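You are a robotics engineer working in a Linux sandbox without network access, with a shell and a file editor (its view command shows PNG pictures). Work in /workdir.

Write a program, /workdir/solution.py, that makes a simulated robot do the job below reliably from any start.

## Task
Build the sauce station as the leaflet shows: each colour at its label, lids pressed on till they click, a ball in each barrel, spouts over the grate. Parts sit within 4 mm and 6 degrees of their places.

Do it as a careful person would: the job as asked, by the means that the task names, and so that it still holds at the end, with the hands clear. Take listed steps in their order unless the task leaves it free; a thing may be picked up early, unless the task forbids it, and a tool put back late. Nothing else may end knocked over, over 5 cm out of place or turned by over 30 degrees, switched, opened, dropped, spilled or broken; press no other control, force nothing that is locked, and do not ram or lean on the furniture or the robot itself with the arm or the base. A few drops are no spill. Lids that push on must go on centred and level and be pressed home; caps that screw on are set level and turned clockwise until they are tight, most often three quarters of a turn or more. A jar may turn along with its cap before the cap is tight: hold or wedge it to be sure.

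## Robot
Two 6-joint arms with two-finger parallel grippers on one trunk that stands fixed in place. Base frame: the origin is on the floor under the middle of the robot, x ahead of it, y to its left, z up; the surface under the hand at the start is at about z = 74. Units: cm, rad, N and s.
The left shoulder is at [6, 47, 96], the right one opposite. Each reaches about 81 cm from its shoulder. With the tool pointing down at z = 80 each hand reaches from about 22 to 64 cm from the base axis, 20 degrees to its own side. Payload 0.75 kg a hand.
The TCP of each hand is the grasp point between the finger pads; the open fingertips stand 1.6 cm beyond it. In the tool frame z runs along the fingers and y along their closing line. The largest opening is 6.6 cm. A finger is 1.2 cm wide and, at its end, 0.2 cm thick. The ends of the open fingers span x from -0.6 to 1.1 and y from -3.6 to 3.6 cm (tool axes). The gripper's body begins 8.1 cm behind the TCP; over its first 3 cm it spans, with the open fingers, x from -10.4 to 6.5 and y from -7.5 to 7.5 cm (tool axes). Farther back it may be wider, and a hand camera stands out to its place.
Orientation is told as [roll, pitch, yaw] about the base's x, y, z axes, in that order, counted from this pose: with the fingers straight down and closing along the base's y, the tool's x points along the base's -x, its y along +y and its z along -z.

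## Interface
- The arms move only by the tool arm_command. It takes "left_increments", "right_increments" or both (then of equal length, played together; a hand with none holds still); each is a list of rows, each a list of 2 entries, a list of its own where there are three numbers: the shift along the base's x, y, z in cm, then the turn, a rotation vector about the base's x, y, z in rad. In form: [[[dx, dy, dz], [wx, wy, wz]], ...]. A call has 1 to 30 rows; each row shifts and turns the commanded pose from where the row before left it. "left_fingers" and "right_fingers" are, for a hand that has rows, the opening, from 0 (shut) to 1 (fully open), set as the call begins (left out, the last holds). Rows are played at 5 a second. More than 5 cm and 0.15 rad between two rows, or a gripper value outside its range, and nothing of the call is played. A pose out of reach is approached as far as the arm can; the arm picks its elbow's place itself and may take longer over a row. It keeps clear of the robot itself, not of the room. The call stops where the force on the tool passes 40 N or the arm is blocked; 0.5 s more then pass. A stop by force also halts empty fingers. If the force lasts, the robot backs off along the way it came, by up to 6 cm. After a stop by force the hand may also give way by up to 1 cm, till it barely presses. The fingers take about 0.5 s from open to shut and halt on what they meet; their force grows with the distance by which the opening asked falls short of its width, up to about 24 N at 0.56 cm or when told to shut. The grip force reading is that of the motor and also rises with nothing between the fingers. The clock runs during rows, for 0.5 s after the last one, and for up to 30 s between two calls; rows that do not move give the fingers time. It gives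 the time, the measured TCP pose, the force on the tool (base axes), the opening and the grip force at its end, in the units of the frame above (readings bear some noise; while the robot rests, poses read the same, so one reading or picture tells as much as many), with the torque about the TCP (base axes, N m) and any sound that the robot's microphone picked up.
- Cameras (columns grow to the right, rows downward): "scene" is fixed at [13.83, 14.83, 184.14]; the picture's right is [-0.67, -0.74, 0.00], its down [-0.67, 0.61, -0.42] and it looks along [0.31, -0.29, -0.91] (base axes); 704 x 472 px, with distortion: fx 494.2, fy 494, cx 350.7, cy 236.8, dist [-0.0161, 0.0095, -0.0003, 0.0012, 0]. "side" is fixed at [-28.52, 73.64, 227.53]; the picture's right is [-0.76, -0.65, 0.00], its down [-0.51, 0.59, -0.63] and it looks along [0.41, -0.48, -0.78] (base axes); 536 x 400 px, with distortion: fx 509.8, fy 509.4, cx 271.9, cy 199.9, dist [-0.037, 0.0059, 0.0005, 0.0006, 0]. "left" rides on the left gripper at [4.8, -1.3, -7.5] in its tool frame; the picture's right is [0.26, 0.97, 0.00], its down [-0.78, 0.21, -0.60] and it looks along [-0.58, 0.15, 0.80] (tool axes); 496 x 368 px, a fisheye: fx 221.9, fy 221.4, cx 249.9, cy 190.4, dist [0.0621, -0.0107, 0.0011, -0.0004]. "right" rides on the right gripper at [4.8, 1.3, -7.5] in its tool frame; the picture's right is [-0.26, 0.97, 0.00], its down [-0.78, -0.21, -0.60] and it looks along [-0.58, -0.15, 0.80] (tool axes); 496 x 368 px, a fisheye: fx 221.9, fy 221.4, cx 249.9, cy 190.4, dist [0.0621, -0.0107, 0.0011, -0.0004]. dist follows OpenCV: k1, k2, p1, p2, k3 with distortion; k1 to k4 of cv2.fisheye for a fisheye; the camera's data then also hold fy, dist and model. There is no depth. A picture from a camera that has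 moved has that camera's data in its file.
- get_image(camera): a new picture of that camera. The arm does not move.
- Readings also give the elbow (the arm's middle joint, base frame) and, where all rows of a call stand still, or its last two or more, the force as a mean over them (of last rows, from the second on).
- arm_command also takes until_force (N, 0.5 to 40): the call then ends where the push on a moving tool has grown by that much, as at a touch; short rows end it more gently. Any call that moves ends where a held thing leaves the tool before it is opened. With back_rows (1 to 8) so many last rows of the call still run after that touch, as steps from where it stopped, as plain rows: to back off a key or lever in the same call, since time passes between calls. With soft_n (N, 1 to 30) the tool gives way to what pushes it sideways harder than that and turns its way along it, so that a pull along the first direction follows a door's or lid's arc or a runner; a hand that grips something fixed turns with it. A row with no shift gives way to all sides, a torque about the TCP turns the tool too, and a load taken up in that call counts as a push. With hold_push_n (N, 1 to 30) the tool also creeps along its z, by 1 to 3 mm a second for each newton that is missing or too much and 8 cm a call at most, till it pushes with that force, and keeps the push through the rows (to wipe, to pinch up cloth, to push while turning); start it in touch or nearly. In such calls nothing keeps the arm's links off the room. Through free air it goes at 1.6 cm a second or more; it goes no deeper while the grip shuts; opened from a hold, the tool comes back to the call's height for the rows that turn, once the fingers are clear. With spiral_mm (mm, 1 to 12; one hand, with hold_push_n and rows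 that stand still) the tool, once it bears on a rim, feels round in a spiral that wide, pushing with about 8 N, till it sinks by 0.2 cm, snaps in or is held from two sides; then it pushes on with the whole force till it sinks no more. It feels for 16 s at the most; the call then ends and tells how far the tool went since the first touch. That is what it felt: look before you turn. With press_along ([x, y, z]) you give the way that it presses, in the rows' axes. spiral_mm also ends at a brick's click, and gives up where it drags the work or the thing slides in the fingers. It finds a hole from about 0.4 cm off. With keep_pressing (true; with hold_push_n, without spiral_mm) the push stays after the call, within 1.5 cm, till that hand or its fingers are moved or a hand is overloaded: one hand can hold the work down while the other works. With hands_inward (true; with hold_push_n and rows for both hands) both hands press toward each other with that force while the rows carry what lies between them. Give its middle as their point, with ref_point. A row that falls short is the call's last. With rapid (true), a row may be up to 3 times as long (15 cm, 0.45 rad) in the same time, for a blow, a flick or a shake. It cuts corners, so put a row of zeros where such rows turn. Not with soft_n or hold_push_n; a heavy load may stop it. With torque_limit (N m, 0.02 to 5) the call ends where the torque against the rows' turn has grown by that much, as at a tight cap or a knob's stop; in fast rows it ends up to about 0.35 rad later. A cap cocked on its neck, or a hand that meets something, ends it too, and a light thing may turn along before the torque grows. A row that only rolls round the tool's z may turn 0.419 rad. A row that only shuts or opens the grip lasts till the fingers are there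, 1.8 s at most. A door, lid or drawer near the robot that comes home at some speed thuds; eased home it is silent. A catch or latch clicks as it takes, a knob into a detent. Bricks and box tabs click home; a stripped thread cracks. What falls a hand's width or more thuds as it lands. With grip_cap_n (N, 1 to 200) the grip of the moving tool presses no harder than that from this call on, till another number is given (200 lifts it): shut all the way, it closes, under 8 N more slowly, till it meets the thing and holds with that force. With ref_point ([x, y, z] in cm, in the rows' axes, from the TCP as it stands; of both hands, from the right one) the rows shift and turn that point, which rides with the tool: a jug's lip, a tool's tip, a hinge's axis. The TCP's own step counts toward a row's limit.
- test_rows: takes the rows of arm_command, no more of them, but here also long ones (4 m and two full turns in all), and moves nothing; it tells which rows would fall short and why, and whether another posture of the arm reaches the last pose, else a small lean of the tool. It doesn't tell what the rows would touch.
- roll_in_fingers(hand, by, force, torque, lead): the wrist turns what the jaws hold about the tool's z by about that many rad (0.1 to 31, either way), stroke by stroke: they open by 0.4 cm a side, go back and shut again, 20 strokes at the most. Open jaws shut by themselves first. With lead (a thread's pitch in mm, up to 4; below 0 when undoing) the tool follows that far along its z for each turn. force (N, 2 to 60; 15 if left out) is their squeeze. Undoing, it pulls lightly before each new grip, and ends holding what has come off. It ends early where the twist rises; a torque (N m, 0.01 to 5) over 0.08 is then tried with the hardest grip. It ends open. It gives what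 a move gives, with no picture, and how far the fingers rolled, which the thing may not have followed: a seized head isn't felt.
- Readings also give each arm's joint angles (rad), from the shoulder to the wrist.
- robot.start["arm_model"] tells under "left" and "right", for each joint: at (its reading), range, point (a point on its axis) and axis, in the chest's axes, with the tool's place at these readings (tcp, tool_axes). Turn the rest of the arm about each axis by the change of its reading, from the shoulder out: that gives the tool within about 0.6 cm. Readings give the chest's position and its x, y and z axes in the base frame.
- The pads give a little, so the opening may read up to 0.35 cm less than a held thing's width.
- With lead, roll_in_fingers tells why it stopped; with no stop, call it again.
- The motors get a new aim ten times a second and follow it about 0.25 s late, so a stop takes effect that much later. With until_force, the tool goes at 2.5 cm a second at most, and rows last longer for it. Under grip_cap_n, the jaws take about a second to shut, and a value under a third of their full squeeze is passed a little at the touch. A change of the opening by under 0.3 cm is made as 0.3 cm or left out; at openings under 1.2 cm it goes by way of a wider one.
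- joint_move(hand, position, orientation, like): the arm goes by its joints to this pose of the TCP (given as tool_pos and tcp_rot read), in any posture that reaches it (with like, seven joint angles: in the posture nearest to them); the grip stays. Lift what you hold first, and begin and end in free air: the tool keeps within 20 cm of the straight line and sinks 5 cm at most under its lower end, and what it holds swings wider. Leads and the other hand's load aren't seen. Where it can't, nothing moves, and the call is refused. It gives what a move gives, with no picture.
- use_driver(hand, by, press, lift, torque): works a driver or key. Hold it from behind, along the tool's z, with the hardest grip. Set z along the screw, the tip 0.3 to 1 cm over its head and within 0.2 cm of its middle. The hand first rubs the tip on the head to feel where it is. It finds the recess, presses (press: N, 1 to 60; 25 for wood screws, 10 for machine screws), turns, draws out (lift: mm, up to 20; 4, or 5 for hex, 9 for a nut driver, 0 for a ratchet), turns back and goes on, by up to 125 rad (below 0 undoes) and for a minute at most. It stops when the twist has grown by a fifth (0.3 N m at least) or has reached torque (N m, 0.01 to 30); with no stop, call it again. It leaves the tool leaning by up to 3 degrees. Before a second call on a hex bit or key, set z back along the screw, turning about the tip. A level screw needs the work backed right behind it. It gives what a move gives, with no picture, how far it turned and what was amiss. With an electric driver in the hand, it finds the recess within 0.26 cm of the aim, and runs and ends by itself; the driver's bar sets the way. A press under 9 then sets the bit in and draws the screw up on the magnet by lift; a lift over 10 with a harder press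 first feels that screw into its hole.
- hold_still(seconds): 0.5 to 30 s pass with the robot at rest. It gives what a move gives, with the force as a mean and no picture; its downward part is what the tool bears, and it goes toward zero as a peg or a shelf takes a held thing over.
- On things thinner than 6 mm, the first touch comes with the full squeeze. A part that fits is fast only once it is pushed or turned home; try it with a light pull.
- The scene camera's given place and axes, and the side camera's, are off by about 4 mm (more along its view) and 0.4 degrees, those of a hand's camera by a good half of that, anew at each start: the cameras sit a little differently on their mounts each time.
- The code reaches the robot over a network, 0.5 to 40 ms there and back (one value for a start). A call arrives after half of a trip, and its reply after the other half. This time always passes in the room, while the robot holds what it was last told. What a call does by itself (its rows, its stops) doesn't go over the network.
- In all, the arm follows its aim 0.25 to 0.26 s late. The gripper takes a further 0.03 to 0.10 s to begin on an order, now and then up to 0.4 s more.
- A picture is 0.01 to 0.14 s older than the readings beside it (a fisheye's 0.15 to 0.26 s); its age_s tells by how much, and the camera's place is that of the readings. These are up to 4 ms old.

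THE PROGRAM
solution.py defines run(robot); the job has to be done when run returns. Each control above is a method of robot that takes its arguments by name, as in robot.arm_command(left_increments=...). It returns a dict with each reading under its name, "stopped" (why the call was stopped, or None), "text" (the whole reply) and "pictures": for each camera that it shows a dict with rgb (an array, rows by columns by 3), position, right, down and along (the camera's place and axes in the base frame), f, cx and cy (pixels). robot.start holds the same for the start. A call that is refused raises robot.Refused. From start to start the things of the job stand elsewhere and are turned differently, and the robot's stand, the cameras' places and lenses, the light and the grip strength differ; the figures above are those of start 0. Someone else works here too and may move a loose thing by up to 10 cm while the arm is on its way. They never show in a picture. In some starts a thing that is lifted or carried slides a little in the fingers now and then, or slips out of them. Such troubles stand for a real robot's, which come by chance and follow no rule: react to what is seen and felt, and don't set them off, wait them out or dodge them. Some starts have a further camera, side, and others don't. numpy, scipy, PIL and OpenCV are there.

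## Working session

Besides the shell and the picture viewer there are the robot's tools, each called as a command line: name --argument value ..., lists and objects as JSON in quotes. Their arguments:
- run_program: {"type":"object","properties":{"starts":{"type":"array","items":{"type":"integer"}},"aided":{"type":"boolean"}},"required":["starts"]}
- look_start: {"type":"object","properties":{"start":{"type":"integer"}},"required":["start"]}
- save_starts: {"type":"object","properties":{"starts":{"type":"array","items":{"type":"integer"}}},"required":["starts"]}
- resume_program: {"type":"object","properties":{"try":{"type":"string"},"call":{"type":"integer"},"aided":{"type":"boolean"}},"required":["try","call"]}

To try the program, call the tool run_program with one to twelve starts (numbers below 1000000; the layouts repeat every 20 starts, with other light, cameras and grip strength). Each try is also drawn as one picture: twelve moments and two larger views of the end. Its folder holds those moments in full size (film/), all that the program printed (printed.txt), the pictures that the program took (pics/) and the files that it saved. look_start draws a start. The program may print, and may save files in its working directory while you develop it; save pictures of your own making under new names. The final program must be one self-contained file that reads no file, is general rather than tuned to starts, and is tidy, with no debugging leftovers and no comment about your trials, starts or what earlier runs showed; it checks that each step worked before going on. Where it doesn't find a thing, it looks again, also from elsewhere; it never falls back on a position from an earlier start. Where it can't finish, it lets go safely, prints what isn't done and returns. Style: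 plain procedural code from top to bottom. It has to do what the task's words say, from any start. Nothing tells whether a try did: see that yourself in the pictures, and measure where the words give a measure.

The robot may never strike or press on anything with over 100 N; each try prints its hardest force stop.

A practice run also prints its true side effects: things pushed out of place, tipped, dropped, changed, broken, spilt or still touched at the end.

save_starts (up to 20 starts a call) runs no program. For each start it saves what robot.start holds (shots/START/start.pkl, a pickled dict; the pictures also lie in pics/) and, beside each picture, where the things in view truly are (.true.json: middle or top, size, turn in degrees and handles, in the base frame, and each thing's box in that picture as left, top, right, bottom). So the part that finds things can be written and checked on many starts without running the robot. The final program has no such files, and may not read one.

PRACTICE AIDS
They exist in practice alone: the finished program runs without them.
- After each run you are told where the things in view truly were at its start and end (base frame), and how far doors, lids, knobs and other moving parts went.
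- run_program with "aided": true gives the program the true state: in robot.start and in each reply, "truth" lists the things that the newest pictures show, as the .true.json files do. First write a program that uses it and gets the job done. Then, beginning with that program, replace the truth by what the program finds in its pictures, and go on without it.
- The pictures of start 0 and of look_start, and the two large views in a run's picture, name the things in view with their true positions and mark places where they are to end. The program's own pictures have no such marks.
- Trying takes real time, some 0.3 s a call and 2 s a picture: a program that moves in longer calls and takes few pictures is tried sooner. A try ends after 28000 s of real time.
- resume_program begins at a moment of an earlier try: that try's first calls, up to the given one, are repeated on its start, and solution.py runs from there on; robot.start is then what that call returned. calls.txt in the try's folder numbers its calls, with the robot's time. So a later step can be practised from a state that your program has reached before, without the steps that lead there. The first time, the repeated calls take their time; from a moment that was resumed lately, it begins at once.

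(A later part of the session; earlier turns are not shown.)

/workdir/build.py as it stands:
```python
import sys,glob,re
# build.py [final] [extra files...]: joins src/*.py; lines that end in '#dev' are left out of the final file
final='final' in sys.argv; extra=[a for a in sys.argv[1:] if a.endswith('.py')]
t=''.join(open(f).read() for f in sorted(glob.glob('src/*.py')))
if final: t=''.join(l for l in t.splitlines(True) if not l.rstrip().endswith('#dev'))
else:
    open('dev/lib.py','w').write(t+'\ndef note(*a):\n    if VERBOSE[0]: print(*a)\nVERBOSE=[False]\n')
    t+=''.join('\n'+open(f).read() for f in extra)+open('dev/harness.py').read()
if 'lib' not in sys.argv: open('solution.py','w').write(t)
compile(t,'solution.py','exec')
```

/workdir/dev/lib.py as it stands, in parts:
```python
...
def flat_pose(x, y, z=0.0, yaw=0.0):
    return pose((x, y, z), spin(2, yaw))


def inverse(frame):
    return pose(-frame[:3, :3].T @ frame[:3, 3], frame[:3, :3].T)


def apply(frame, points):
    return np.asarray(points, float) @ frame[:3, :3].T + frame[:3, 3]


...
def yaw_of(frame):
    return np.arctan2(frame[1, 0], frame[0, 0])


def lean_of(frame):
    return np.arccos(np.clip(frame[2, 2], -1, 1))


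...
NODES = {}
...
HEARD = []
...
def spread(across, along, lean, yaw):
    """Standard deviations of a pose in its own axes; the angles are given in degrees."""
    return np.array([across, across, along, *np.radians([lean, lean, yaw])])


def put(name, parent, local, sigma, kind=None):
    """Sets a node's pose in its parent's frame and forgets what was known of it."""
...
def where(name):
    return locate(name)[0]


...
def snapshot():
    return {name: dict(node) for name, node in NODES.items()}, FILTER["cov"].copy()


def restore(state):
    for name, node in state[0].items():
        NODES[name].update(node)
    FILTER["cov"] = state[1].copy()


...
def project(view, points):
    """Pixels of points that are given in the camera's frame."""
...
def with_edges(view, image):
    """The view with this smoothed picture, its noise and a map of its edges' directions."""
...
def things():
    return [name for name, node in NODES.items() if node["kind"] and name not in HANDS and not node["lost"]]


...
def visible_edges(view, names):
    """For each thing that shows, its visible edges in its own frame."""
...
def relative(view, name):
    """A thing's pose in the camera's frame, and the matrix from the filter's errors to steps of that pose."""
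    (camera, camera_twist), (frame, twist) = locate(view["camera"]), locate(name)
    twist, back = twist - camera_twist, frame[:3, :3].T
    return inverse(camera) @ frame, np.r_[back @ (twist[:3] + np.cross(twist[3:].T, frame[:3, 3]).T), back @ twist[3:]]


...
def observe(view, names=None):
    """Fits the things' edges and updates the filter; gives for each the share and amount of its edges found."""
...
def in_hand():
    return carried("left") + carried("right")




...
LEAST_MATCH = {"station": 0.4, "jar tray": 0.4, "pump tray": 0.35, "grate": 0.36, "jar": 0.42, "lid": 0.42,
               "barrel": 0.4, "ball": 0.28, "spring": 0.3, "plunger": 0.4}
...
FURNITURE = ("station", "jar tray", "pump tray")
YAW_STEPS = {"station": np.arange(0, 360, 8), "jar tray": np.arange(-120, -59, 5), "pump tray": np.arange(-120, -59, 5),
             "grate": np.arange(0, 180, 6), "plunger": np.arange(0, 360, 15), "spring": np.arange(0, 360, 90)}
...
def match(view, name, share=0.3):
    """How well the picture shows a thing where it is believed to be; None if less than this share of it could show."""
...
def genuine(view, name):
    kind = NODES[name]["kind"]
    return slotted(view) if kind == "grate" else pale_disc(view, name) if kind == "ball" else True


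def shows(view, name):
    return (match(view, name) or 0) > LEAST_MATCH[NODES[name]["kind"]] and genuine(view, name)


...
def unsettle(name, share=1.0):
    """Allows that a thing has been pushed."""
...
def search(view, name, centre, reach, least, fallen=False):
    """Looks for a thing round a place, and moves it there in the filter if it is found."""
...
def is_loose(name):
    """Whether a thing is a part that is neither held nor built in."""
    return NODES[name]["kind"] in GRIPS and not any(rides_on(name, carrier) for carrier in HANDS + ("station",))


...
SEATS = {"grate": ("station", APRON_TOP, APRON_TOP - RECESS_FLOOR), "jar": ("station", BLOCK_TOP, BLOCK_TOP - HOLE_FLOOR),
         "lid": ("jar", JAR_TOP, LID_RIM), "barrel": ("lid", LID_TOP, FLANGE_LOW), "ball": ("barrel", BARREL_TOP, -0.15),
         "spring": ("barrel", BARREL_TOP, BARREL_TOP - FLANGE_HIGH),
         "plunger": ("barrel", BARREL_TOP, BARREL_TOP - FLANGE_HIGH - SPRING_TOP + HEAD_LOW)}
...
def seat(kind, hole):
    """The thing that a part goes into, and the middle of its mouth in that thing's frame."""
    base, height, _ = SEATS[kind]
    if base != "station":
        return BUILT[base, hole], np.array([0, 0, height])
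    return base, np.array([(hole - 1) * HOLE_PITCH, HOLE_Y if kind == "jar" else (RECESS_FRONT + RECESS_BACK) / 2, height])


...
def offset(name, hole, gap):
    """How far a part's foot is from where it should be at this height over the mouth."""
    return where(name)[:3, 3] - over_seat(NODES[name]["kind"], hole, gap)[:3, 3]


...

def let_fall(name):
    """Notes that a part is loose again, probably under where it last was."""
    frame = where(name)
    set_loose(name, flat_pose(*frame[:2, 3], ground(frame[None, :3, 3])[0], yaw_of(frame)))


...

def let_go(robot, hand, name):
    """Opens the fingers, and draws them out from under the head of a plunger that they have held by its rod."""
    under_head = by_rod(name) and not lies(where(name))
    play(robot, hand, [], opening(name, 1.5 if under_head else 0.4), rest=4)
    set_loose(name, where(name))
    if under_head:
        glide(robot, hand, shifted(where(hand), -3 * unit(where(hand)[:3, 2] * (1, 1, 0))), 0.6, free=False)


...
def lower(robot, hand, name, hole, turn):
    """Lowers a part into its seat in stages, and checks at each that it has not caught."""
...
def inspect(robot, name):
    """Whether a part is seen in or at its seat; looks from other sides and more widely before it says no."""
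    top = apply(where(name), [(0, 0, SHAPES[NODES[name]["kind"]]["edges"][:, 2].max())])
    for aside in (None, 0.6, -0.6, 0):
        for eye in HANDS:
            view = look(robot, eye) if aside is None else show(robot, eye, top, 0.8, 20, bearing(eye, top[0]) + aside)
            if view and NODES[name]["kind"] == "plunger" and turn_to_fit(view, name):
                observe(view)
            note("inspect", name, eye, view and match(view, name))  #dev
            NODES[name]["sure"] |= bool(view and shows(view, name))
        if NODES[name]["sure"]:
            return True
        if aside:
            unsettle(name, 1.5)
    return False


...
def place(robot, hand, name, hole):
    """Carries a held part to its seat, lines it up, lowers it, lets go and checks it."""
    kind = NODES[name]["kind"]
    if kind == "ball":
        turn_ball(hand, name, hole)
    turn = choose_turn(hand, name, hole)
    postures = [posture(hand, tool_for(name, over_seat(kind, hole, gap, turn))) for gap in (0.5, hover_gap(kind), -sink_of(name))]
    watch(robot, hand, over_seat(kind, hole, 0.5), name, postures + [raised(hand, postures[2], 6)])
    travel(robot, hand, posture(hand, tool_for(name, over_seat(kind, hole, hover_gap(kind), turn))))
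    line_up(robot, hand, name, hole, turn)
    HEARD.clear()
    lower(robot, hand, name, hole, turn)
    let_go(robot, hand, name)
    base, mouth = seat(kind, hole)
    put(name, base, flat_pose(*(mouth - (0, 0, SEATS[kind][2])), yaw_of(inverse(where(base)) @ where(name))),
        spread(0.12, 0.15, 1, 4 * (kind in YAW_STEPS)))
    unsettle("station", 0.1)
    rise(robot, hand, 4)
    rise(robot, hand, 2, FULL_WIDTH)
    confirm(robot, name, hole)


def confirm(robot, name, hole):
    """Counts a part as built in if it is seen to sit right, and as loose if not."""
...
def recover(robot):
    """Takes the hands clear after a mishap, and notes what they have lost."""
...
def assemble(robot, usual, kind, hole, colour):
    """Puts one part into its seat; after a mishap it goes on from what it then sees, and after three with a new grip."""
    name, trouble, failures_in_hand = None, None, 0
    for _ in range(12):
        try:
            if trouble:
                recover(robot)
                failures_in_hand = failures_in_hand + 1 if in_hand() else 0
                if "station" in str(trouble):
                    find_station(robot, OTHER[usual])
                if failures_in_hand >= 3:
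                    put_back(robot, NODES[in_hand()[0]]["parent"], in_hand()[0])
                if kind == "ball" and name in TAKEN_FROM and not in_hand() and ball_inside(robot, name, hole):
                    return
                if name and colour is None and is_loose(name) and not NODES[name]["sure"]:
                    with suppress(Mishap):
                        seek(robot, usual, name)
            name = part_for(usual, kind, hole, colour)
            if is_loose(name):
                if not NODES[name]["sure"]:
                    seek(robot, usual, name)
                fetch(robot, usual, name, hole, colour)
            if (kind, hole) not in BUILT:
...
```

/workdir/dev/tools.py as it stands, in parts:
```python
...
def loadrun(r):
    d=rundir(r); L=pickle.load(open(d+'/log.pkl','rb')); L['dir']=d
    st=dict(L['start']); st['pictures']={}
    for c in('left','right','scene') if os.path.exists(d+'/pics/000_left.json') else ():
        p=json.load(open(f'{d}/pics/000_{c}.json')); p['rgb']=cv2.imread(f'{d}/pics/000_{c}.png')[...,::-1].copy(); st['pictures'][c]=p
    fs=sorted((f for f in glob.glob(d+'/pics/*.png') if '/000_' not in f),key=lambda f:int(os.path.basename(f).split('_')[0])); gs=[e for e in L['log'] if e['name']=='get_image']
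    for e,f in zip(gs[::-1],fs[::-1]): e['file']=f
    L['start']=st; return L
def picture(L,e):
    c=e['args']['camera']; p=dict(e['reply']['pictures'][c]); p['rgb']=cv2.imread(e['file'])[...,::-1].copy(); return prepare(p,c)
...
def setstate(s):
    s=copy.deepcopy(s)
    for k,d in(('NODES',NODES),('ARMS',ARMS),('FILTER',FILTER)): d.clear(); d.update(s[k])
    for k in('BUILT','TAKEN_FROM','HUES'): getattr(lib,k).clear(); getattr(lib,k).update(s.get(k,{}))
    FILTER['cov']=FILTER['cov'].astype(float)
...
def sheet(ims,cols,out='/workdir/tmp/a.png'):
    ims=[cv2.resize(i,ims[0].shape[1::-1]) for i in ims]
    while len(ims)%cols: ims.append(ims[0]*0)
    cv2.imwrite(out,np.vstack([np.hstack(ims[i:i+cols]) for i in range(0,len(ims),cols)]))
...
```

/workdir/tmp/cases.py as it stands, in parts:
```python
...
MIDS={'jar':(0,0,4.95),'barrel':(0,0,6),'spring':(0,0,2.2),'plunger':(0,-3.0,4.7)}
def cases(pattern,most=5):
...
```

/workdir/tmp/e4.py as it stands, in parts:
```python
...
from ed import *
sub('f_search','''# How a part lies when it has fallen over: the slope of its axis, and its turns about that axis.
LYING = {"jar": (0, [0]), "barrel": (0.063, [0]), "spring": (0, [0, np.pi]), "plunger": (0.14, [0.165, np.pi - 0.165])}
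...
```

```bash
cd /workdir && cat src/e_motion.py dev/x_drop.py dev/cases.py tmp/t30.py dev/n.sh; ls; ls runs 2>/dev/null | tail -20
```

```text
# ---------------------------------------------------------------- moving

# A joint rests off its aim by: a bias, a share of its load, and friction that grows with the load.
LAG_GUESS = 1e-3 * np.array([[0, 0, 2.3, 0], [3, 2.8, 7, 1.7], [1, 1.3, 3, 1.2], [0, 0, 2.3, 0], [0, 2, 2.5, 0], [0, 0, 2.3, 0]])
LAG_DOUBT = 1e-3 * np.array([[2, 0, 2, 0], [5, 1, 4, 0.6], [4, 1, 3, 0.8], [3, 8, 2, 3], [3, 5, 2, 2], [3, 8, 2, 3]])
STIFFNESS = np.array([150.0, 270.0, 300.0, 85.0, 140.0, 13.0])


class Mishap(Exception):
    """A step did not go as planned."""


def expect(condition, trouble):
    if not condition:
        raise Mishap(trouble)


def joint_torques(hand, joints, point, force):
    """What a force at a point of the hand does to each joint, in N m."""
    _, points, axes = forward(hand, joints)
    return np.cross(axes, point - points) @ force / 100


def lag_terms(hand, joints, way):
    tool, points, axes = forward(hand, joints)
    load = np.zeros(6)
    for joint_count, weight, middle in ((2, 8, (points[1] + 2 * points[2]) / 3), (3, 7, (points[2] + points[3]) / 2),
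                                        (6, 8, apply(tool, (-1, 0, -12)))):
        load[:joint_count] -= weight / 100 * np.cross(axes, middle - points)[:joint_count, 2]
    return np.c_[np.ones(6), load, -way, -way * abs(load)]


def expected_lag(hand, joints, way):
    return (lag_terms(hand, joints, way) * ARMS[hand]["lag"]).sum(1)


def learn_lag(hand, way, distance):
    arm = ARMS[hand]
    arm["lag cov"][:, 0, 0] += (3e-4 + 1e-4 * min(distance, 20)) ** 2
    terms = lag_terms(hand, arm["joints"], way)
    for j in np.nonzero(way)[0]:
        link = arm["lag cov"][j] @ terms[j]
        gain = link / (terms[j] @ link + 4e-3 ** 2)
        surprise = arm["joints"][j] - arm["aim"][j] - terms[j] @ arm["lag"][j]
        arm["lag"][j] += gain * np.clip(surprise, -0.015, 0.015)
        arm["lag cov"][j] -= np.outer(gain, link)


def joints_for(hand, tool):
    """The readings at which the tool truly has this pose; None where the arm cannot work."""
    joints = backward(hand, tool @ inverse(NODES[hand]["pose"]))
    if joints is None:
        return None
    joints = joints - NODES[hand + " joints"]["pose"]
    return joints if (joints > JOINT_LOW).all() and (joints < JOINT_HIGH).all() else None


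def posture(hand, tool):
    joints = joints_for(hand, tool)
    expect(joints is not None, "a pose is out of reach")
    return joints


def straight_path(hand, start, goal, step):
    """Joint angles along a straight line of the tool."""
    shift, turn = goal[:3, 3] - start[:3, 3], turn_between(start, goal)
    count = int(np.ceil(max(np.linalg.norm(shift), 30 * np.linalg.norm(turn), 1e-6) / step))
    return [posture(hand, pose(start[:3, 3] + part * shift, Rotation.from_rotvec(part * turn).as_matrix() @ start[:3, :3]))
            for part in np.arange(1, count + 1) / count]


def swing_path(start, goal, step=3.0):
    """Joint angles on a straight line of the joints, eased at both ends."""
    count = 1 + int(np.linalg.norm((goal - start) * [60, 50, 40, 25, 25, 25]) * 1.3 / step)
    parts = np.arange(1, count + 1) / count
    return [start + (goal - start) * (part - 0.8 * np.sin(2 * np.pi * part) / (2 * np.pi)) for part in parts]


def sync(robot, hand):
    """Gives the arm a known aim where it stands, from which later rows are counted."""
    arm = ARMS[hand]
    arm["aim"] = arm["joints"] - expected_lag(hand, arm["joints"], np.zeros(6))
    tool = forward(hand, arm["aim"])[0]
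    try:
        take_readings(robot.joint_move(hand=hand, position=tool[:3, 3].tolist(),
                                       orientation=Rotation.from_matrix(tool[:3, :3] @ TOOL_DOWN).as_euler("xyz").tolist(),
                                       like=np.insert(arm["aim"] * JOINT_SIGNS[hand], 2, 0).tolist()))
    except robot.Refused:
        note("sync refused")  #dev
        arm["aim"] = arm["joints"]
    renew_slack(hand, 20)


def play(robot, hand, aims, width=None, rest=2):
    """Sends the joints' aims as rows of the tool."""
    arm, rows = ARMS[hand], []
    last = forward(hand, arm["aim"])[0]
    for aim in aims:
        tool = forward(hand, aim)[0]
        shift, turn = tool[:3, 3] - last[:3, 3], turn_between(last, tool)
        count = 1 + int(max(np.linalg.norm(shift) / 4.9, np.linalg.norm(turn) / 0.145))
        rows += [[(shift / count).tolist(), (turn / count).tolist()]] * count
        last, arm["aim"] = tool, aim
    rows += [[[0, 0, 0], [0, 0, 0]]] * rest
    fingers = {} if width is None else {hand + "_fingers": float(np.clip(width / FULL_WIDTH, 0, 1))}
    for first in range(0, len(rows), 30):
        reply = robot.arm_command(**{hand + "_increments": rows[first:first + 30]}, **fingers)
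        take_readings(reply)
        if reply["stopped"]:
            for each in HANDS:
                sync(robot, each)
            raise Mishap(reply["stopped"])


def follow(robot, hand, path, width=None, free=True):
    """Leads the joints along a path, each aim set off by the lag that is expected there."""
    arm = ARMS[hand]
    before, last, way, aims = arm["joints"], arm["joints"], np.zeros(6), []
    lag = arm["joints"] - arm["aim"]
    for joints in path:
        moving = abs(joints - last) > 4e-4
        way, last = np.where(moving, np.sign(joints - last), way), np.where(moving, joints, last)
        aims.append(joints - np.where(way != 0, expected_lag(hand, joints, way), lag))
    play(robot, hand, aims, width)
    distance = 40 * np.linalg.norm(arm["joints"] - before)
    renew_slack(hand, distance)
    if free:
        steps = np.diff([before] + list(path), axis=0)
        last_run = (steps * np.cumprod((steps * way > -1e-5)[::-1], axis=0)[::-1]).sum(0)
        learn_lag(hand, way * (abs(last_run + arm["joints"] - path[-1]) > 1e-3) * ((last_run + arm["joints"] - path[-1]) * way > 0), distance)


def glide(robot, hand, goal, step=1.5, width=None, free=True):
    follow(robot, hand, straight_path(hand, where(hand), goal, step), width, free)


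def settle(robot, hand, goal, point, across, upright=0.3):
    """Brings a point that rides with the tool to where the goal puts it; the joints with little friction do the last of it."""
    for _ in range(5):
        spot, joints = apply(where(hand), point), ARMS[hand]["joints"]
        miss = apply(goal, point) - spot
        if np.hypot(*miss[:2]) > 0.45 or abs(miss[2]) > upright or np.linalg.norm(turn_between(where(hand), goal)) > 0.03:
            glide(robot, hand, goal, 0.6)
        elif np.hypot(*miss[:2]) > across:
            _, points, axes = forward(hand, joints)
            moves = np.cross(axes, spot - points)[:, :2] * np.array([[1], [0], [0], [1], [1], [0]])
            follow(robot, hand, [joints + moves @ np.linalg.solve(moves.T @ moves + 4 * np.eye(2), miss[:2])])
        else:
            return


_job = run
_ODDS = {"grate": 0.0, "jar": 0.4, "lid": 0.3, "barrel": 1, "ball": 0.3, "spring": 1, "plunger": 1}
class _Dropper:
    """Practice only: lets go of some parts in mid-carry."""
    def __init__(self, robot):
        self._r = robot; self.start = robot.start; self.Refused = robot.Refused
        self.rng = np.random.default_rng(int(robot.start["pictures"]["scene"]["rgb"].sum()))
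        self.plan = {k: int(self.rng.integers(3 if k != "grate" else 1)) for k, p in _ODDS.items() if self.rng.random() < p}
    def __getattr__(self, name): return getattr(self._r, name)
    def arm_command(self, **kw):
        hand = "left" if "left_increments" in kw else "right"; rows = kw[hand + "_increments"]
        kind = NODES[carried(hand)[0]]["kind"] if carried(hand) else None
        if kind in self.plan and sum(k[0] == kind for k in BUILT) == self.plan[kind] and np.hypot(*np.sum(rows, 0)[0][:2]) > 6:
            del self.plan[kind]; m = 1 + int(self.rng.random() * 0.55 * len(rows))
            self._r.arm_command(**{hand + "_increments": rows[:m]})
            self._r.arm_command(**{hand + "_increments": rows[m:m + 1] + [[[0, 0, 0], [0, 0, 0]]] * 3, hand + "_fingers": 1.0})
            r = self._r.arm_command(**{hand + "_increments": [[[0, 0, 0], [0, 0, 0]]] * 5, hand + "_fingers": 0.0})
            return dict(r, stopped="DROPPED")
        return self._r.arm_command(**kw)
def run(robot):
    _job(_Dropper(robot))
from see import *
MIDS={'jar':(0,0,4.95),'barrel':(0,0,6),'spring':(0,0,2.2),'plunger':(0,-3.0,4.7)}
def cases(pattern,most=5):
    out=[]
    for d in sorted(sum([glob.glob('/workdir/runs/'+p) for p in pattern],[])):
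        L=loadrun(d); got={}
        for e in L['log']:
            if e['name']!='get_image' or 'truth' not in e['reply']: continue
            setstate(e['state'])
            if in_hand(): continue
            for t in e['reply']['truth']:
                k=[k for k in MIDS if k in t['name']]
                if not k or t['tilt']<30: continue
                k=k[0]; names=[n for n in things() if NODES[n]['kind']==k and is_loose(n) and n in TAKEN_FROM]
                if not names: continue
                cam=e['args']['camera']; loc=apply(inverse(where(cam+' camera')),t['centre'])
                key=(k,tuple(np.round(np.array(t['centre'])/3)))
                if cam!='scene' and (np.linalg.norm(loc)>38 or loc[2]<.72*np.linalg.norm(loc)): continue
                eye=where(cam+' camera')[:3,3]
                if any(np.linalg.norm(eye-p)<3 for p in got.get(key,[])) or len(got.get(key,[]))>=most: continue
                got.setdefault(key,[]).append(eye); out.append((L,e,names[0],t))
    return out
if __name__=='__main__':
    C=cases(sys.argv[1:]); ims=[]
    for L,e,n,t in C:
        setstate(e['state']); v=picture(L,e); loc=apply(inverse(where(v['camera'])),t['centre']); c=project(v,loc); h=v['f']*10/np.linalg.norm(loc); s=150/2/h
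        im=cv2.warpAffine(v['rgb'][...,::-1].copy(),np.array([[s,0,75-s*c[0]],[0,s,75-s*c[1]]]),(150,150),flags=cv2.INTER_CUBIC)[::-1,::-1].copy()
        cv2.putText(im,f"{L['dir'][-3:]} {e['call']} {t['tilt']}",(2,12),0,.4,(0,255,255),1); ims.append(im)
    sheet(ims,8); print(len(C))
from cases import *
N=[]; lib.note=lambda *a:N.append(a)
C=cases(sys.argv[1:]); ims=[]
for L,e,n,t in C:
    setstate(e['state']); v=picture(L,e); k=NODES[n]['kind']; NODES[n]['lost']=True; observe(v); NODES[n]['lost']=False; NODES[n]['sure']=False; t0=time.time()
    c=np.array(t['centre'])+(3,3,2); scene=v['camera'][0]=='s'
    search(v,n,c,16,0,False); up=N[-1][3][0] if len(N[-1][3]) else 0
    search(v,n,c,45 if scene else 16,0,True); f=where(n)
    print(L['dir'][-3:],e['call'],v['camera'][0],k,'up %.2f'%up,N[-1][3],'err %.1f'%np.linalg.norm(apply(f,MIDS[k])-t['centre']),round(np.degrees(lean_of(f))),t['tilt'],'t',round(time.time()-t0),flush=True)
    loc=apply(inverse(where(v['camera'])),apply(f,MIDS[k])); ims.append(draw(v,[n],2,(apply(f,MIDS[k]),int(2*v['f']*9/np.linalg.norm(loc))),str(e['call'])))
sheet([cv2.resize(i,(150,150),interpolation=cv2.INTER_AREA) for i in ims],8)
#!/bin/bash
# n.sh START from to [regex]: notes between two calls
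d=$(ls -d /workdir/runs/*_start$1 | tail -1)
awk -v a=$2 -v b=$3 -F'[][]' '/^\[/{c=$2+0} c>=a&&c<=b' $d/notes.txt | grep -E "${4:-.}" | sed -E 's/([0-9]\.[0-9]{2})[0-9]+/\1/g; s/ +/ /g; s/\[ /[/g' | cut -c1-150 | tr '\n' ';' | sed 's/;\[/ [/g'; echo
build.py
dev
pics
py
runs
shots
solution.py
src
start0
tmp
015_start131
015_start132
015_start134
015_start136
015_start137
016_start125
016_start145
017_start145
018_start142
018_start147
018_start153
018_start159
018_start165
018_start170
019_start141
019_start143
019_start146
019_start148
019_start151
019_start156
```

```bash
cd /workdir && grep -h "lifted" runs/01[5-9]*/notes.txt | sed -E 's/^\[[0-9]+\] //' | awk '{k=$2; v=($2=="grate")?$3:$4; print k, v}' | sort -k1,1 -k2,2g | awk '{a[$1]=a[$1]" "substr($2,1,4); n[$1]++} END{for(k in a){print k, n[k], substr(a[k],1,60)}}'; cat dev/harness.py | head -80; ls tmp | head -80 | tr '\n' ' '
```

```text
jar 74  0.3 0.55 0.57 0.57 0.58 0.6 0.61 0.62 0.63 0.63 0.63 0.64 0
barrel 68  0.54 0.55 0.55 0.58 0.59 0.6 0.61 0.61 0.62 0.62 0.62 0.63 
ball 55  0.46 0.46 0.48 0.48 0.48 0.49 0.49 0.51 0.52 0.52 0.52 0.53
lid 68  0.56 0.58 0.59 0.59 0.59 0.6 0.61 0.61 0.62 0.62 0.62 0.63 
plunger 50  0.46 0.48 0.53 0.54 0.54 0.54 0.55 0.55 0.55 0.55 0.56 0.56
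spring 62  0.07 0.1 0.13 0.37 0.39 0.41 0.41 0.42 0.43 0.43 0.43 0.43 
grate 23  0.65 0.78 0.78 0.78 0.79 0.81 0.81 0.82 0.82 0.83 0.83 0.83


# ================================================================ development only
import pickle as _pickle, time as _time, traceback as _tb, copy as _copy
LOG = []
_T0 = _time.time()
_main = run
_out = []
def _state():
    return _copy.deepcopy(dict(NODES=NODES, ARMS=ARMS, FILTER={"cov": FILTER["cov"].astype(np.float32)}, BUILT=BUILT, TAKEN_FROM=TAKEN_FROM, HUES={k: [np.median(v, 0)] for k, v in HUES.items()}))
def _resume(robot, folder, call):
    """State as it was before the picture `call`; resume with that call's number."""
    st = [e for e in _pickle.load(open(f"/workdir/runs/{folder}/log.pkl", "rb"))["log"] if e["call"] == call][0]["state"]
    for k, v in st.items(): globals()[k].clear(); globals()[k].update(v)
    FILTER["cov"] = FILTER["cov"].astype(float); _Proxy.calls = call
def note(*a):
    s = " ".join(np.array2string(np.asarray(x), precision=2, suppress_small=True, max_line_width=200) if isinstance(x, (np.ndarray, np.floating, float)) else str([None if y is None else round(float(y), 2) for y in x]) if isinstance(x, list) else str(x) for x in a)
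    _out.append(f"[{_Proxy.calls}] {s}")
class _Proxy:
    calls = 0
    def __init__(self, robot): self._r = robot; self.start = robot.start; self.Refused = robot.Refused
    def __getattr__(self, name):
        f = getattr(self._r, name)
        def g(**kw):
            st = _state() if name == "get_image" else {h: _copy.deepcopy(ARMS[h]) for h in ARMS}
            r = f(**kw); _Proxy.calls += 1
            keep = {k: v for k, v in r.items() if k != "pictures"}
            if name == "get_image": keep["pictures"] = {c: {k: v for k, v in p.items() if k != "rgb"} for c, p in r["pictures"].items()}
            LOG.append(dict(call=_Proxy.calls, name=name, args=kw, reply=keep, state=st))
            if r.get("stopped"): note("STOPPED", r["stopped"])
            return r
        return g
def run(robot):
    np.set_printoptions(precision=2, suppress=True, linewidth=200)
    try:
        _main(_Proxy(robot))
    except Exception:
        _out.append(_tb.format_exc()); print(_tb.format_exc()[-600:])
    _pickle.dump(dict(log=LOG, start={k: v for k, v in robot.start.items() if k != "pictures"}, end=_state()), open("log.pkl", "wb"))
    open("notes.txt", "w").write("\n".join(_out) + "\n")
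    print("calls", _Proxy.calls, "real", round(_time.time() - _T0), "cpu", round(_time.process_time()))
a.png b.png b1.py b2.py b3.py ba.pkl ba2.pkl bore015.pkl bore017.pkl bore018.pkl cases.py e1.py e2.py e3.py e4.py lag.pkl s1.py s2.py s3.py s4.py sc0.png sc12.png sc16.png sc4.png sc8.png src_before_lying t1.py t10.py t11.py t2.py t20.py t21.py t22.py t23.py t24.py t25.py t26.py t27.py t28.py t29.py t3.py t30.py t31.py t32.py t4.py t5.py t6.py t7.py t8.py t9.py v0_0.png v0_1.png v0_10.png v0_11.png v0_12.png v0_13.png v0_14.png v0_15.png v0_16.png v0_17.png v0_18.png v0_19.png v0_2.png v0_20.png v0_21.png v0_22.png v0_23.png v0_24.png v0_25.png v0_26.png v0_27.png v0_28.png v0_29.png v0_3.png v0_30.png v0_31.png v0_32.png v0_33.png v0_34.png v0_35.png 
```

```bash
cd /workdir && grep "lifted" runs/01[5-9]*/notes.txt | awk '{v=($3=="grate")?$4:$5; if (v+0<0.36) print}' | cut -c1-120; python - <<'E'
import sys; sys.path.insert(0,'dev'); from ed import *
# seat belief in one place
sub('i_job','''    let_go(robot, hand, name)
    base, mouth = seat(kind, hole)
    put(name, base, flat_pose(*(mouth - (0, 0, SEATS[kind][2])), yaw_of(inverse(where(base)) @ where(name))),
        spread(0.12, 0.15, 1, 4 * (kind in YAW_STEPS)))
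    unsettle("station", 0.1)''','''    let_go(robot, hand, name)
    set_seated(name, hole)
    unsettle("station", 0.1)''')
sub('i_job','''def let_fall(name):''','''def set_seated(name, hole):
    kind = NODES[name]["kind"]
    base, mouth = seat(kind, hole)
    put(name, base, flat_pose(*(mouth - (0, 0, SEATS[kind][2])), yaw_of(inverse(where(base)) @ where(name))),
        spread(0.12, 0.15, 1, 4 * (kind in YAW_STEPS)))


def let_fall(name):''')
sub('i_job','''    HEARD.clear()
    lower(''','''    lower(''')
sub('i_job','''    name, trouble, failures_in_hand = None, None, 0
    for _ in range(12):
        try:
            if trouble:
                recover(robot)
''','''    name, trouble, failures_in_hand = None, None, 0
    HEARD.clear()
    for _ in range(12):
        try:
            if trouble:
                was_held = name in in_hand()
                recover(robot)
''')
sub('i_job','''                if name and colour is None and is_loose(name)''','''                if kind != "ball" and was_held and is_loose(name) and np.hypot(*offset(name, hole, 0)[:2]) < 1.5:
                    set_seated(name, hole)
                    confirm(robot, name, hole)
                if name and colour is None and is_loose(name)''')
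sub('i_job','''bool(view and shows(view, name))
''','''bool(view and shows(view, name, 0.03))
''')
sub('f_search','''def shows(view, name):
    return (match(view, name) or 0) > LEAST_MATCH[NODES[name]["kind"]] and genuine(view, name)''','''def shows(view, name, margin=0.0):
    return (match(view, name) or 0) > LEAST_MATCH[NODES[name]["kind"]] + margin and genuine(view, name)''')
E
cat tmp/t31.py
```

```text
runs/015_start137/notes.txt:[198] lifted jar 2 0.3 5.29
runs/019_start156/notes.txt:[787] lifted spring 2 0.1 3.15
runs/019_start156/notes.txt:[806] lifted spring 2 0.07 3.31
runs/019_start156/notes.txt:[855] lifted spring 2 0.13 3.31
from cases import *
N=[]; lib.note=lambda *a:N.append(a)
C=[c for c in cases(["019*"]) if c[1]['call'] in (349,383,324,355,385,426,783,778)]; ims=[]
for L,e,n,t in C:
    setstate(e['state']); v=picture(L,e); k=NODES[n]['kind']; NODES[n]['lost']=True; observe(v); NODES[n]['lost']=False; NODES[n]['sure']=False
    search(v,n,np.array(t['centre']),1.5,0,True); f=where(n); a=match(v,n); observe(v)
    print(L['dir'][-3:],e['call'],k,N[-1][3],a,match(v,n),'err %.1f'%np.linalg.norm(apply(where(n),MIDS[k])-t['centre']),round(np.degrees(lean_of(where(n)))),t['tilt'])
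    loc=apply(inverse(where(v['camera'])),t['centre']); ims.append(draw(v,[n],3,(np.array(t['centre']),int(3*v['f']*8/np.linalg.norm(loc))),str(e['call'])))
sheet([cv2.resize(i,(260,260),interpolation=cv2.INTER_AREA) for i in ims],5)
```

```bash
cd /workdir && python build.py && cat > tmp/t33.py <<'E'
from cases import *
N=[]; lib.note=lambda *a:N.append(a)
mode=sys.argv[1]; C=cases(sys.argv[2:])
def hue_image(v):
    logs=np.log(cv2.GaussianBlur(v["rgb"].astype(np.float32)+8,(0,0),1.0)); return 400*(logs-logs.mean(2,keepdims=True))
def unexpl(view,name):
    usable=view["usable"].copy()
    known=[o for o in things() if o!=name and (NODES[o]["sure"] or o in FURNITURE)]
    for o,(p,t,_) in visible_edges(view,known).items():
        ends=[project(view,apply(relative(view,o)[0],p+s*t)) for s in (-.5,.5)]
        cv2.polylines(usable,np.stack(ends,1).round().astype(np.int32),False,0,2)
    a=with_edges(dict(view,usable=usable),view["image"])|{"usable":view["usable"]}
    if mode=='0' or NODES[name]['kind']=='spring': return a
    b=with_edges(dict(view,usable=usable),hue_image(view))|{"usable":view["usable"]}
    if mode=='1': return b
    a['edges']=(a['edges']+b['edges'])/2; return a
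lib.unexplained=unexpl
out=[]
for L,e,n,t in C:
    setstate(e['state']); v=picture(L,e); k=NODES[n]['kind']; NODES[n]['lost']=True; observe(v); NODES[n]['lost']=False; NODES[n]['sure']=False; t0=time.time()
    c=np.array(t['centre'])+(3,3,2); scene=v['camera'][0]=='s'; s=snapshot()
    if k=='spring' and mode!='0': continue
    search(v,n,np.array(t['centre']),1.0,0,True); tr=N[-1][3][0] if len(N[-1][3]) else 0; e0=np.linalg.norm(apply(where(n),MIDS[k])-t['centre']); restore(s)
    search(v,n,c,45 if scene else 16,0,True); f=where(n)
    print(L['dir'][-3:],e['call'],v['camera'][0],k[:3],'true %.2f (%.1f)'%(tr,e0),'best %.2f'%(N[-1][3][0] if len(N[-1][3]) else 0),'err %.1f'%np.linalg.norm(apply(f,MIDS[k])-t['centre']),round(np.degrees(lean_of(f))),t['tilt'],flush=True)
E
(timeout 570 ./py tmp/t33.py 1 "018_start170" "019*" > tmp/o1.txt 2>&1 &) ; timeout 570 ./py tmp/t33.py 2 "018_start170" "019*" > tmp/o2.txt 2>&1; sleep 5; paste tmp/o1.txt <(cut -d' ' -f5- tmp/o2.txt)
```

```text
170 717 r plu true 0.46 (1.3) best 0.49 err 0.8 85 82	true 0.38 (2.1) best 0.54 err 1.0 84 82
170 719 r plu true 0.37 (1.9) best 0.42 err 1.5 85 82	true 0.36 (2.7) best 0.42 err 1.5 84 82
170 723 s plu true 0.36 (1.1) best 0.45 err 41.2 93 82	true 0.37 (0.9) best 0.53 err 40.0 92 82
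170 725 r plu true 0.51 (1.0) best 0.54 err 1.1 87 82	true 0.57 (2.0) best 0.60 err 0.9 84 82
141 349 r bar true 0.29 (1.7) best 0.33 err 20.0 68 84	true 0.22 (2.2) best 0.33 err 19.6 68 84
141 352 r bar true 0.29 (3.1) best 0.00 err 13.5 1 84	true 0.17 (0.5) best 0.14 err 10.6 68 84
141 354 r bar true 0.28 (3.1) best 0.00 err 13.5 1 84	true 0.12 (3.3) best 0.24 err 9.9 63 84
141 383 r bar true 0.25 (0.9) best 0.33 err 2.0 86 84	true 0.27 (1.1) best 0.30 err 0.3 85 84
141 385 r bar true 0.23 (1.6) best 0.36 err 2.2 88 84	true 0.27 (2.3) best 0.31 err 0.5 86 84
143 783 r plu true 0.38 (0.6) best 0.00 err 6.3 0 58	true 0.36 (0.5) best 0.00 err 6.3 0 58
143 785 r plu true 0.37 (0.3) best 0.29 err 18.8 4 58	true 0.42 (4.0) best 0.30 err 17.8 6 58
143 787 l plu true 0.55 (2.9) best 0.65 err 1.3 54 58	true 0.52 (5.2) best 0.58 err 1.6 53 58
143 791 s plu true 0.46 (1.3) best 0.34 err 20.0 86 58	true 0.40 (4.5) best 0.42 err 44.5 81 58
143 794 r plu true 0.41 (0.9) best 0.41 err 0.2 63 58	true 0.36 (0.7) best 0.41 err 0.4 61 58
146 324 r bar true 0.27 (0.6) best 0.42 err 19.9 80 83	true 0.27 (2.2) best 0.49 err 19.9 79 83
146 327 r bar true 0.24 (0.8) best 0.00 err 11.4 2 83	true 0.25 (1.1) best 0.36 err 21.8 72 83
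146 329 r bar true 0.16 (3.0) best 0.00 err 11.4 2 83	true 0.17 (2.5) best 0.35 err 20.8 74 83
146 355 r bar true 0.28 (0.8) best 0.32 err 2.7 90 83	true 0.36 (0.8) best 0.36 err 1.0 82 83
146 385 r bar true 0.23 (0.5) best 0.25 err 7.2 72 83	true 0.28 (0.8) best 0.28 err 2.9 68 83
151 426 r bar true 0.18 (5.8) best 0.17 err 18.9 73 64	true 0.28 (0.8) best 0.31 err 0.5 63 64
151 429 r bar true 0.26 (4.8) best 0.26 err 0.7 63 64	true 0.30 (0.8) best 0.39 err 0.5 65 64
151 433 r bar true 0.22 (1.1) best 0.00 err 9.3 2 64	true 0.29 (0.9) best 0.31 err 0.5 66 64
151 435 r bar true 0.32 (2.4) best 0.27 err 0.7 65 64	true 0.41 (2.4) best 0.41 err 0.3 65 64
151 438 r bar true 0.21 (2.5) best 0.28 err 0.3 65 64	true 0.25 (1.5) best 0.42 err 0.4 65 64
```

```bash
cd /workdir && ./py dev/cases.py "018_start170" "019*"
```

```text
27
```

View /workdir/tmp/a.png

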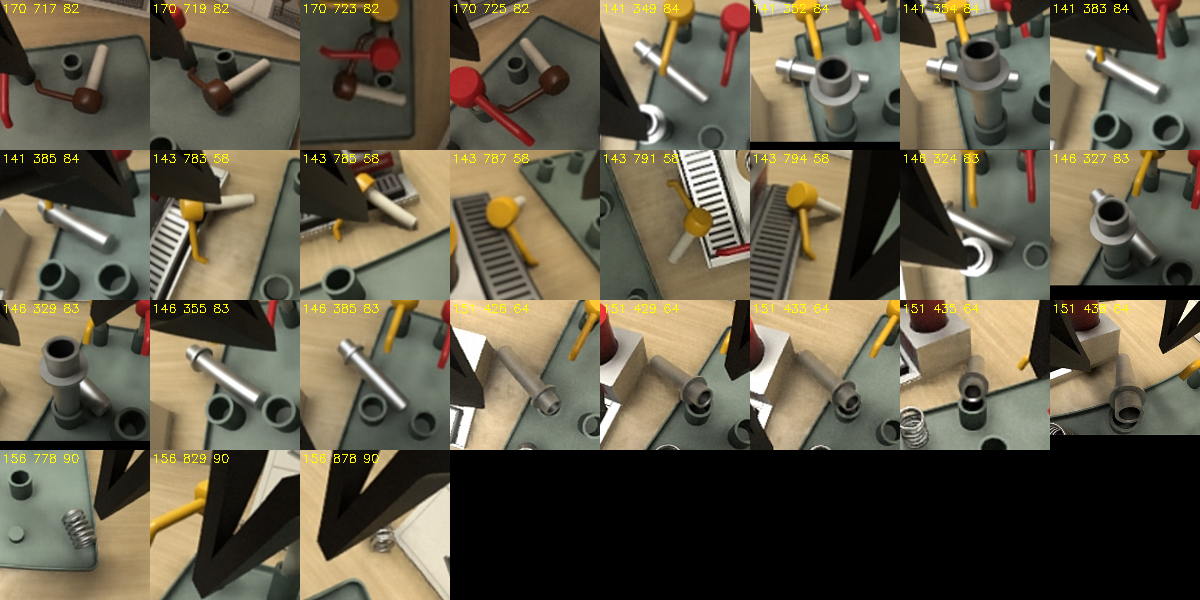

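```bash
cd /workdir && cat dev/slips.py; cat dev/see.py
```

```text
from tools import *
for d in sorted(glob.glob('/workdir/runs/0*')):
    if os.path.basename(d)[:3]<sys.argv[1] or not os.path.exists(d+'/log.pkl'): continue
    try: log=pickle.load(open(d+'/log.pkl','rb'))['log']
    except Exception: continue
    notes=open(d+'/notes.txt').read().splitlines(); z={}; out=[]; n=0
    for e in log:
        if e['name']!='arm_command': continue
        h='left' if 'left_increments' in e['args'] else 'right'; r=e['reply']
        if e['args'].get(h+'_fingers')==0 and r[h+'_gripper_width']>1: z[h]=(np.array(r[h+'_tool_pos']),r['time'],r[h+'_gripper_width']); n+=1
        if r['stopped'] and 'left the tool' in r['stopped']: out.append(f"{e['call']} w{z[h][2]} d{np.array(r[h+'_tool_pos'])-z[h][0]} t{r['time']-z[h][1]:.1f} {r['stopped'][11:17]} {r.get('heard')}")
    print(os.path.basename(d),'grips',n,out)
from tools import *
# see.py RUN cols size item...   item = call[:thing[:half cm[:z]]][+]   (+ draws the fitted edges)
def atcall(L,c):
    return [e for e in L['log'] if e['name']=='get_image' and e['call']>=c][0]
def tile(L,item,size):
    over=item.endswith('+'); p=item.rstrip('+').split(':'); e=atcall(L,int(p[0])); setstate(e['state']); v=picture(L,e)
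    if over: v['report']=observe(v)
    own=NODES[v['camera']]['parent']; c=np.array([v['cx'],v['cy']]); h=184
    if len(p)>1:
        n=p[1].replace('_',' '); pt=apply(where(n),(0,0,float(p[3])) if len(p)>3 else middle_of(NODES[n]['kind'])); loc=apply(inverse(where(v['camera'])),pt)
        c=project(v,loc); h=v['f']*(float(p[2]) if len(p)>2 else 6)/np.linalg.norm(loc)
    s=size/2/h; M=np.array([[s,0,size/2-s*c[0]],[0,s,size/2-s*c[1]]])
    im=cv2.warpAffine((255*(v['rgb'][...,::-1]/255.)**.75).astype(np.uint8),M,(size,size),flags=cv2.INTER_CUBIC)
    if over:
        for n,ed in visible_edges(v,things()).items():
            px,nr,w,_=edge_rows(v,relative(v,n)[0],*ed[:2]); off,wo=edge_offsets(v,px,nr,.7)
            for u,o,k in zip(px@M[:,:2].T+M[:,2],off,wo): cv2.circle(im,tuple(np.round(u*16).astype(int).tolist()),16,(0,255,0) if k>.1 and abs(o)<1.1 else (255,0,255),-1,cv2.LINE_AA,4)
    im=(im[::-1,::-1] if own else im).copy(); cv2.putText(im,f"{e['call']} {v['camera'][:1]}",(4,16),0,.55,(0,255,255),1); return im
if __name__=='__main__':
    Ls={}; run_=sys.argv[1]; ims=[]
    for it in sys.argv[4:]:
        if it[0]=='@': run_=it[1:]; continue
        if run_ not in Ls: Ls[run_]=loadrun(run_)
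        ims.append(tile(Ls[run_],it,int(sys.argv[3])))
    sheet(ims,int(sys.argv[2]))
```

```bash
cd /workdir && ./py dev/slips.py 015 | cut -c1-200; cat dev/tools.py | head -60
```

```text
015_start120 grips 19 []
015_start121 grips 19 []
015_start124 grips 19 []
015_start125 grips 0 []
015_start126 grips 19 []
015_start128 grips 21 []
015_start130 grips 17 []
015_start131 grips 19 []
015_start132 grips 19 []
015_start134 grips 20 ['376 w2.31 d[ 0.08 -0.22  4.95] t2.1 row 6  None']
015_start136 grips 19 []
015_start137 grips 19 []
016_start125 grips 0 []
016_start145 grips 0 []
017_start145 grips 0 []
018_start142 grips 18 []
018_start147 grips 19 []
018_start153 grips 18 []
018_start159 grips 20 []
018_start165 grips 19 []
018_start170 grips 16 []
019_start141 grips 11 []
019_start143 grips 22 []
019_start146 grips 10 []
019_start148 grips 4 ['156 w5.29 d[-14.13 -12.59   6.53] t17.1 row 3  None']
019_start151 grips 11 []
019_start156 grips 23 ['809 w3.34 d[ 0.93 12.1  12.66] t8.4 row 10 None', '871 w3.31 d[-2.64  8.23 18.02] t36.1 row 6  None']
import sys,pickle,json,glob,copy,time,os
sys.path.insert(0,'/workdir/dev')
import numpy as np, cv2
import lib
from lib import *
np.set_printoptions(precision=2,suppress=True,linewidth=220)
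def rundir(r):
    return r if os.path.isdir(str(r)) else sorted(glob.glob(f'/workdir/runs/*_start{r}'))[-1]
def loadrun(r):
    d=rundir(r); L=pickle.load(open(d+'/log.pkl','rb')); L['dir']=d
    st=dict(L['start']); st['pictures']={}
    for c in('left','right','scene') if os.path.exists(d+'/pics/000_left.json') else ():
        p=json.load(open(f'{d}/pics/000_{c}.json')); p['rgb']=cv2.imread(f'{d}/pics/000_{c}.png')[...,::-1].copy(); st['pictures'][c]=p
    fs=sorted((f for f in glob.glob(d+'/pics/*.png') if '/000_' not in f),key=lambda f:int(os.path.basename(f).split('_')[0])); gs=[e for e in L['log'] if e['name']=='get_image']
    for e,f in zip(gs[::-1],fs[::-1]): e['file']=f
    L['start']=st; return L
def picture(L,e):
    c=e['args']['camera']; p=dict(e['reply']['pictures'][c]); p['rgb']=cv2.imread(e['file'])[...,::-1].copy(); return prepare(p,c)
def getstate(): return copy.deepcopy(dict(NODES=NODES,ARMS=ARMS,FILTER=FILTER))
def setstate(s):
    s=copy.deepcopy(s)
    for k,d in(('NODES',NODES),('ARMS',ARMS),('FILTER',FILTER)): d.clear(); d.update(s[k])
    for k in('BUILT','TAKEN_FROM','HUES'): getattr(lib,k).clear(); getattr(lib,k).update(s.get(k,{}))
    FILTER['cov']=FILTER['cov'].astype(float)
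def draw(view,names=None,s=2,crop=None,text=''):
    im=cv2.resize((255*(view['rgb'][...,::-1]/255.)**.7).astype(np.uint8),None,fx=s,fy=s,interpolation=cv2.INTER_CUBIC)
    own=NODES[view['camera']]['parent']; names=list(names or things())+([own] if own and ARMS[own]['width']>6.54 and not carried(own) else [])
    for n,e in visible_edges(view,names).items():
        px,nr,w,_=edge_rows(view,relative(view,n)[0],*e[:2]); off,wo=edge_offsets(view,px,nr,.7)
        for u,o,k in zip(px,off,wo): cv2.circle(im,tuple(np.round(((u+.5)*s-.5)*16).astype(int)),13,(0,255,0) if k>.1 and abs(o)<1.1 else (255,0,255),-1,cv2.LINE_AA,4)
    if crop is not None:
        c=(project(view,apply(inverse(where(view['camera'])),crop[0]))*s).astype(int); h=crop[1]; im=cv2.copyMakeBorder(im,2000,2000,2000,2000,0)[2000+c[1]-h:2000+c[1]+h,2000+c[0]-h:2000+c[0]+h]
    im=(im[::-1,::-1] if own else im).copy(); cv2.putText(im,text,(4,16),0,.55,(0,255,255),1); return im
def sheet(ims,cols,out='/workdir/tmp/a.png'):
    ims=[cv2.resize(i,ims[0].shape[1::-1]) for i in ims]
    while len(ims)%cols: ims.append(ims[0]*0)
    cv2.imwrite(out,np.vstack([np.hstack(ims[i:i+cols]) for i in range(0,len(ims),cols)]))
def from_truth(T,sg=0.03):
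    g=lambda n:sorted([t for t in T if n in t['name']],key=lambda t:-t['centre'][1])
    t=g('station')[0]; put('station','table',flat_pose(*t['centre'][:2],0,np.radians(t['yaw'])),spread(sg,0,0,.3),'station')
    for kind,n in(('jar tray','ball'),('pump tray','barrel')):
        b=np.array([t['centre'] for t in g(n)]); v=b[2]-b[0]
        if n=='barrel' and np.linalg.norm(b[0]+b[2]-2*b[1])>.5: b[2]=2*b[1]-b[0]; v=b[2]-b[0]
        put(kind,'table',flat_pose(*b.mean(0)[:2],0,np.arctan2(v[1],v[0])),spread(sg,0,0,.3),kind)
    def add(name,kind,tray,c,z,yaw,s): put(name,tray,inverse(where(tray))@flat_pose(c[0],c[1],z,np.radians(yaw)),s,kind)
    for i in range(3):
        add(f'jar {i}','jar','jar tray',g('jar')[i]['centre'],74.4,0,spread(.05,0,0,0))
        add(f'ball {i}','ball','jar tray',g('ball')[i]['centre'],75.22-lib.BALL_R,0,spread(.05,.05,0,0))
        put(f'lid {i}','jar tray',flat_pose((i-1)*8.4,9.5,.4),spread(1,0,0,0),'lid')
        add(f'barrel {i}','barrel','pump tray',g('barrel')[i]['centre'],74.4,0,spread(.08,0,1,0))
        add(f'spring {i}','spring','pump tray',g('spring')[i]['centre'],74.4,g('spring')[i]['yaw'],spread(.05,0,0,1))
        t=g('plunger')[i]; put(f'plunger {i}','pump tray',flat_pose((i-1)*6.6,13.7,.4),spread(.15,.05,2,3),'plunger')
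    put('grate','pump tray',flat_pose(13.9,3,.4,np.pi/2),spread(.6,0,0,2),'grate')
def replay(L,each=None,truth=True):
    begin(L['start']); first=True
    for e in L['log']:
        if e['name']!='get_image':
            old={h:ARMS[h]['joints'] for h in HANDS}; take_readings(e['reply'])
            for h in HANDS:
                d=40*np.linalg.norm(ARMS[h]['joints']-old[h])
```

```bash
cd /workdir && cat > tmp/t34.py <<'E'
from see import *
ims=[]
for r in ('143','170','156'):
    L=loadrun(r); S=[e for e in L['log'] if e['name']=='get_image' and e['args']['camera']=='scene']; print(r,[e['call'] for e in S])
    a,b=picture(L,S[0]),picture(L,S[1])
    d=np.linalg.norm(a['image']-b['image'],axis=2); print(np.percentile(d,[25,50,75]),np.median(b['image']/a['image']),a['noise'])
    ims+=[b['rgb'][60:420,100:620,::-1],cv2.cvtColor(np.clip(d*6,0,255).astype(np.uint8),cv2.COLOR_GRAY2BGR)[60:420,100:620]]
sheet(ims[:4],2)
E
./py tmp/t34.py
```

```text
143 [6, 791, 815]
[1.   1.72 3.3 ] 1.0013379 1.2356840372085571
170 [6, 723, 732, 743, 752, 763, 772, 783, 792, 803, 812, 823, 832, 843, 852, 863, 872, 883, 892]
[0.76 1.25 2.08] 1.0007846 0.8364834189414978
156 [6]Traceback (most recent call last):
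  File "/workdir/tmp/t34.py", line 5, in <module>
    a,b=picture(L,S[0]),picture(L,S[1])
                                  ~^^^
IndexError: list index out of range
```

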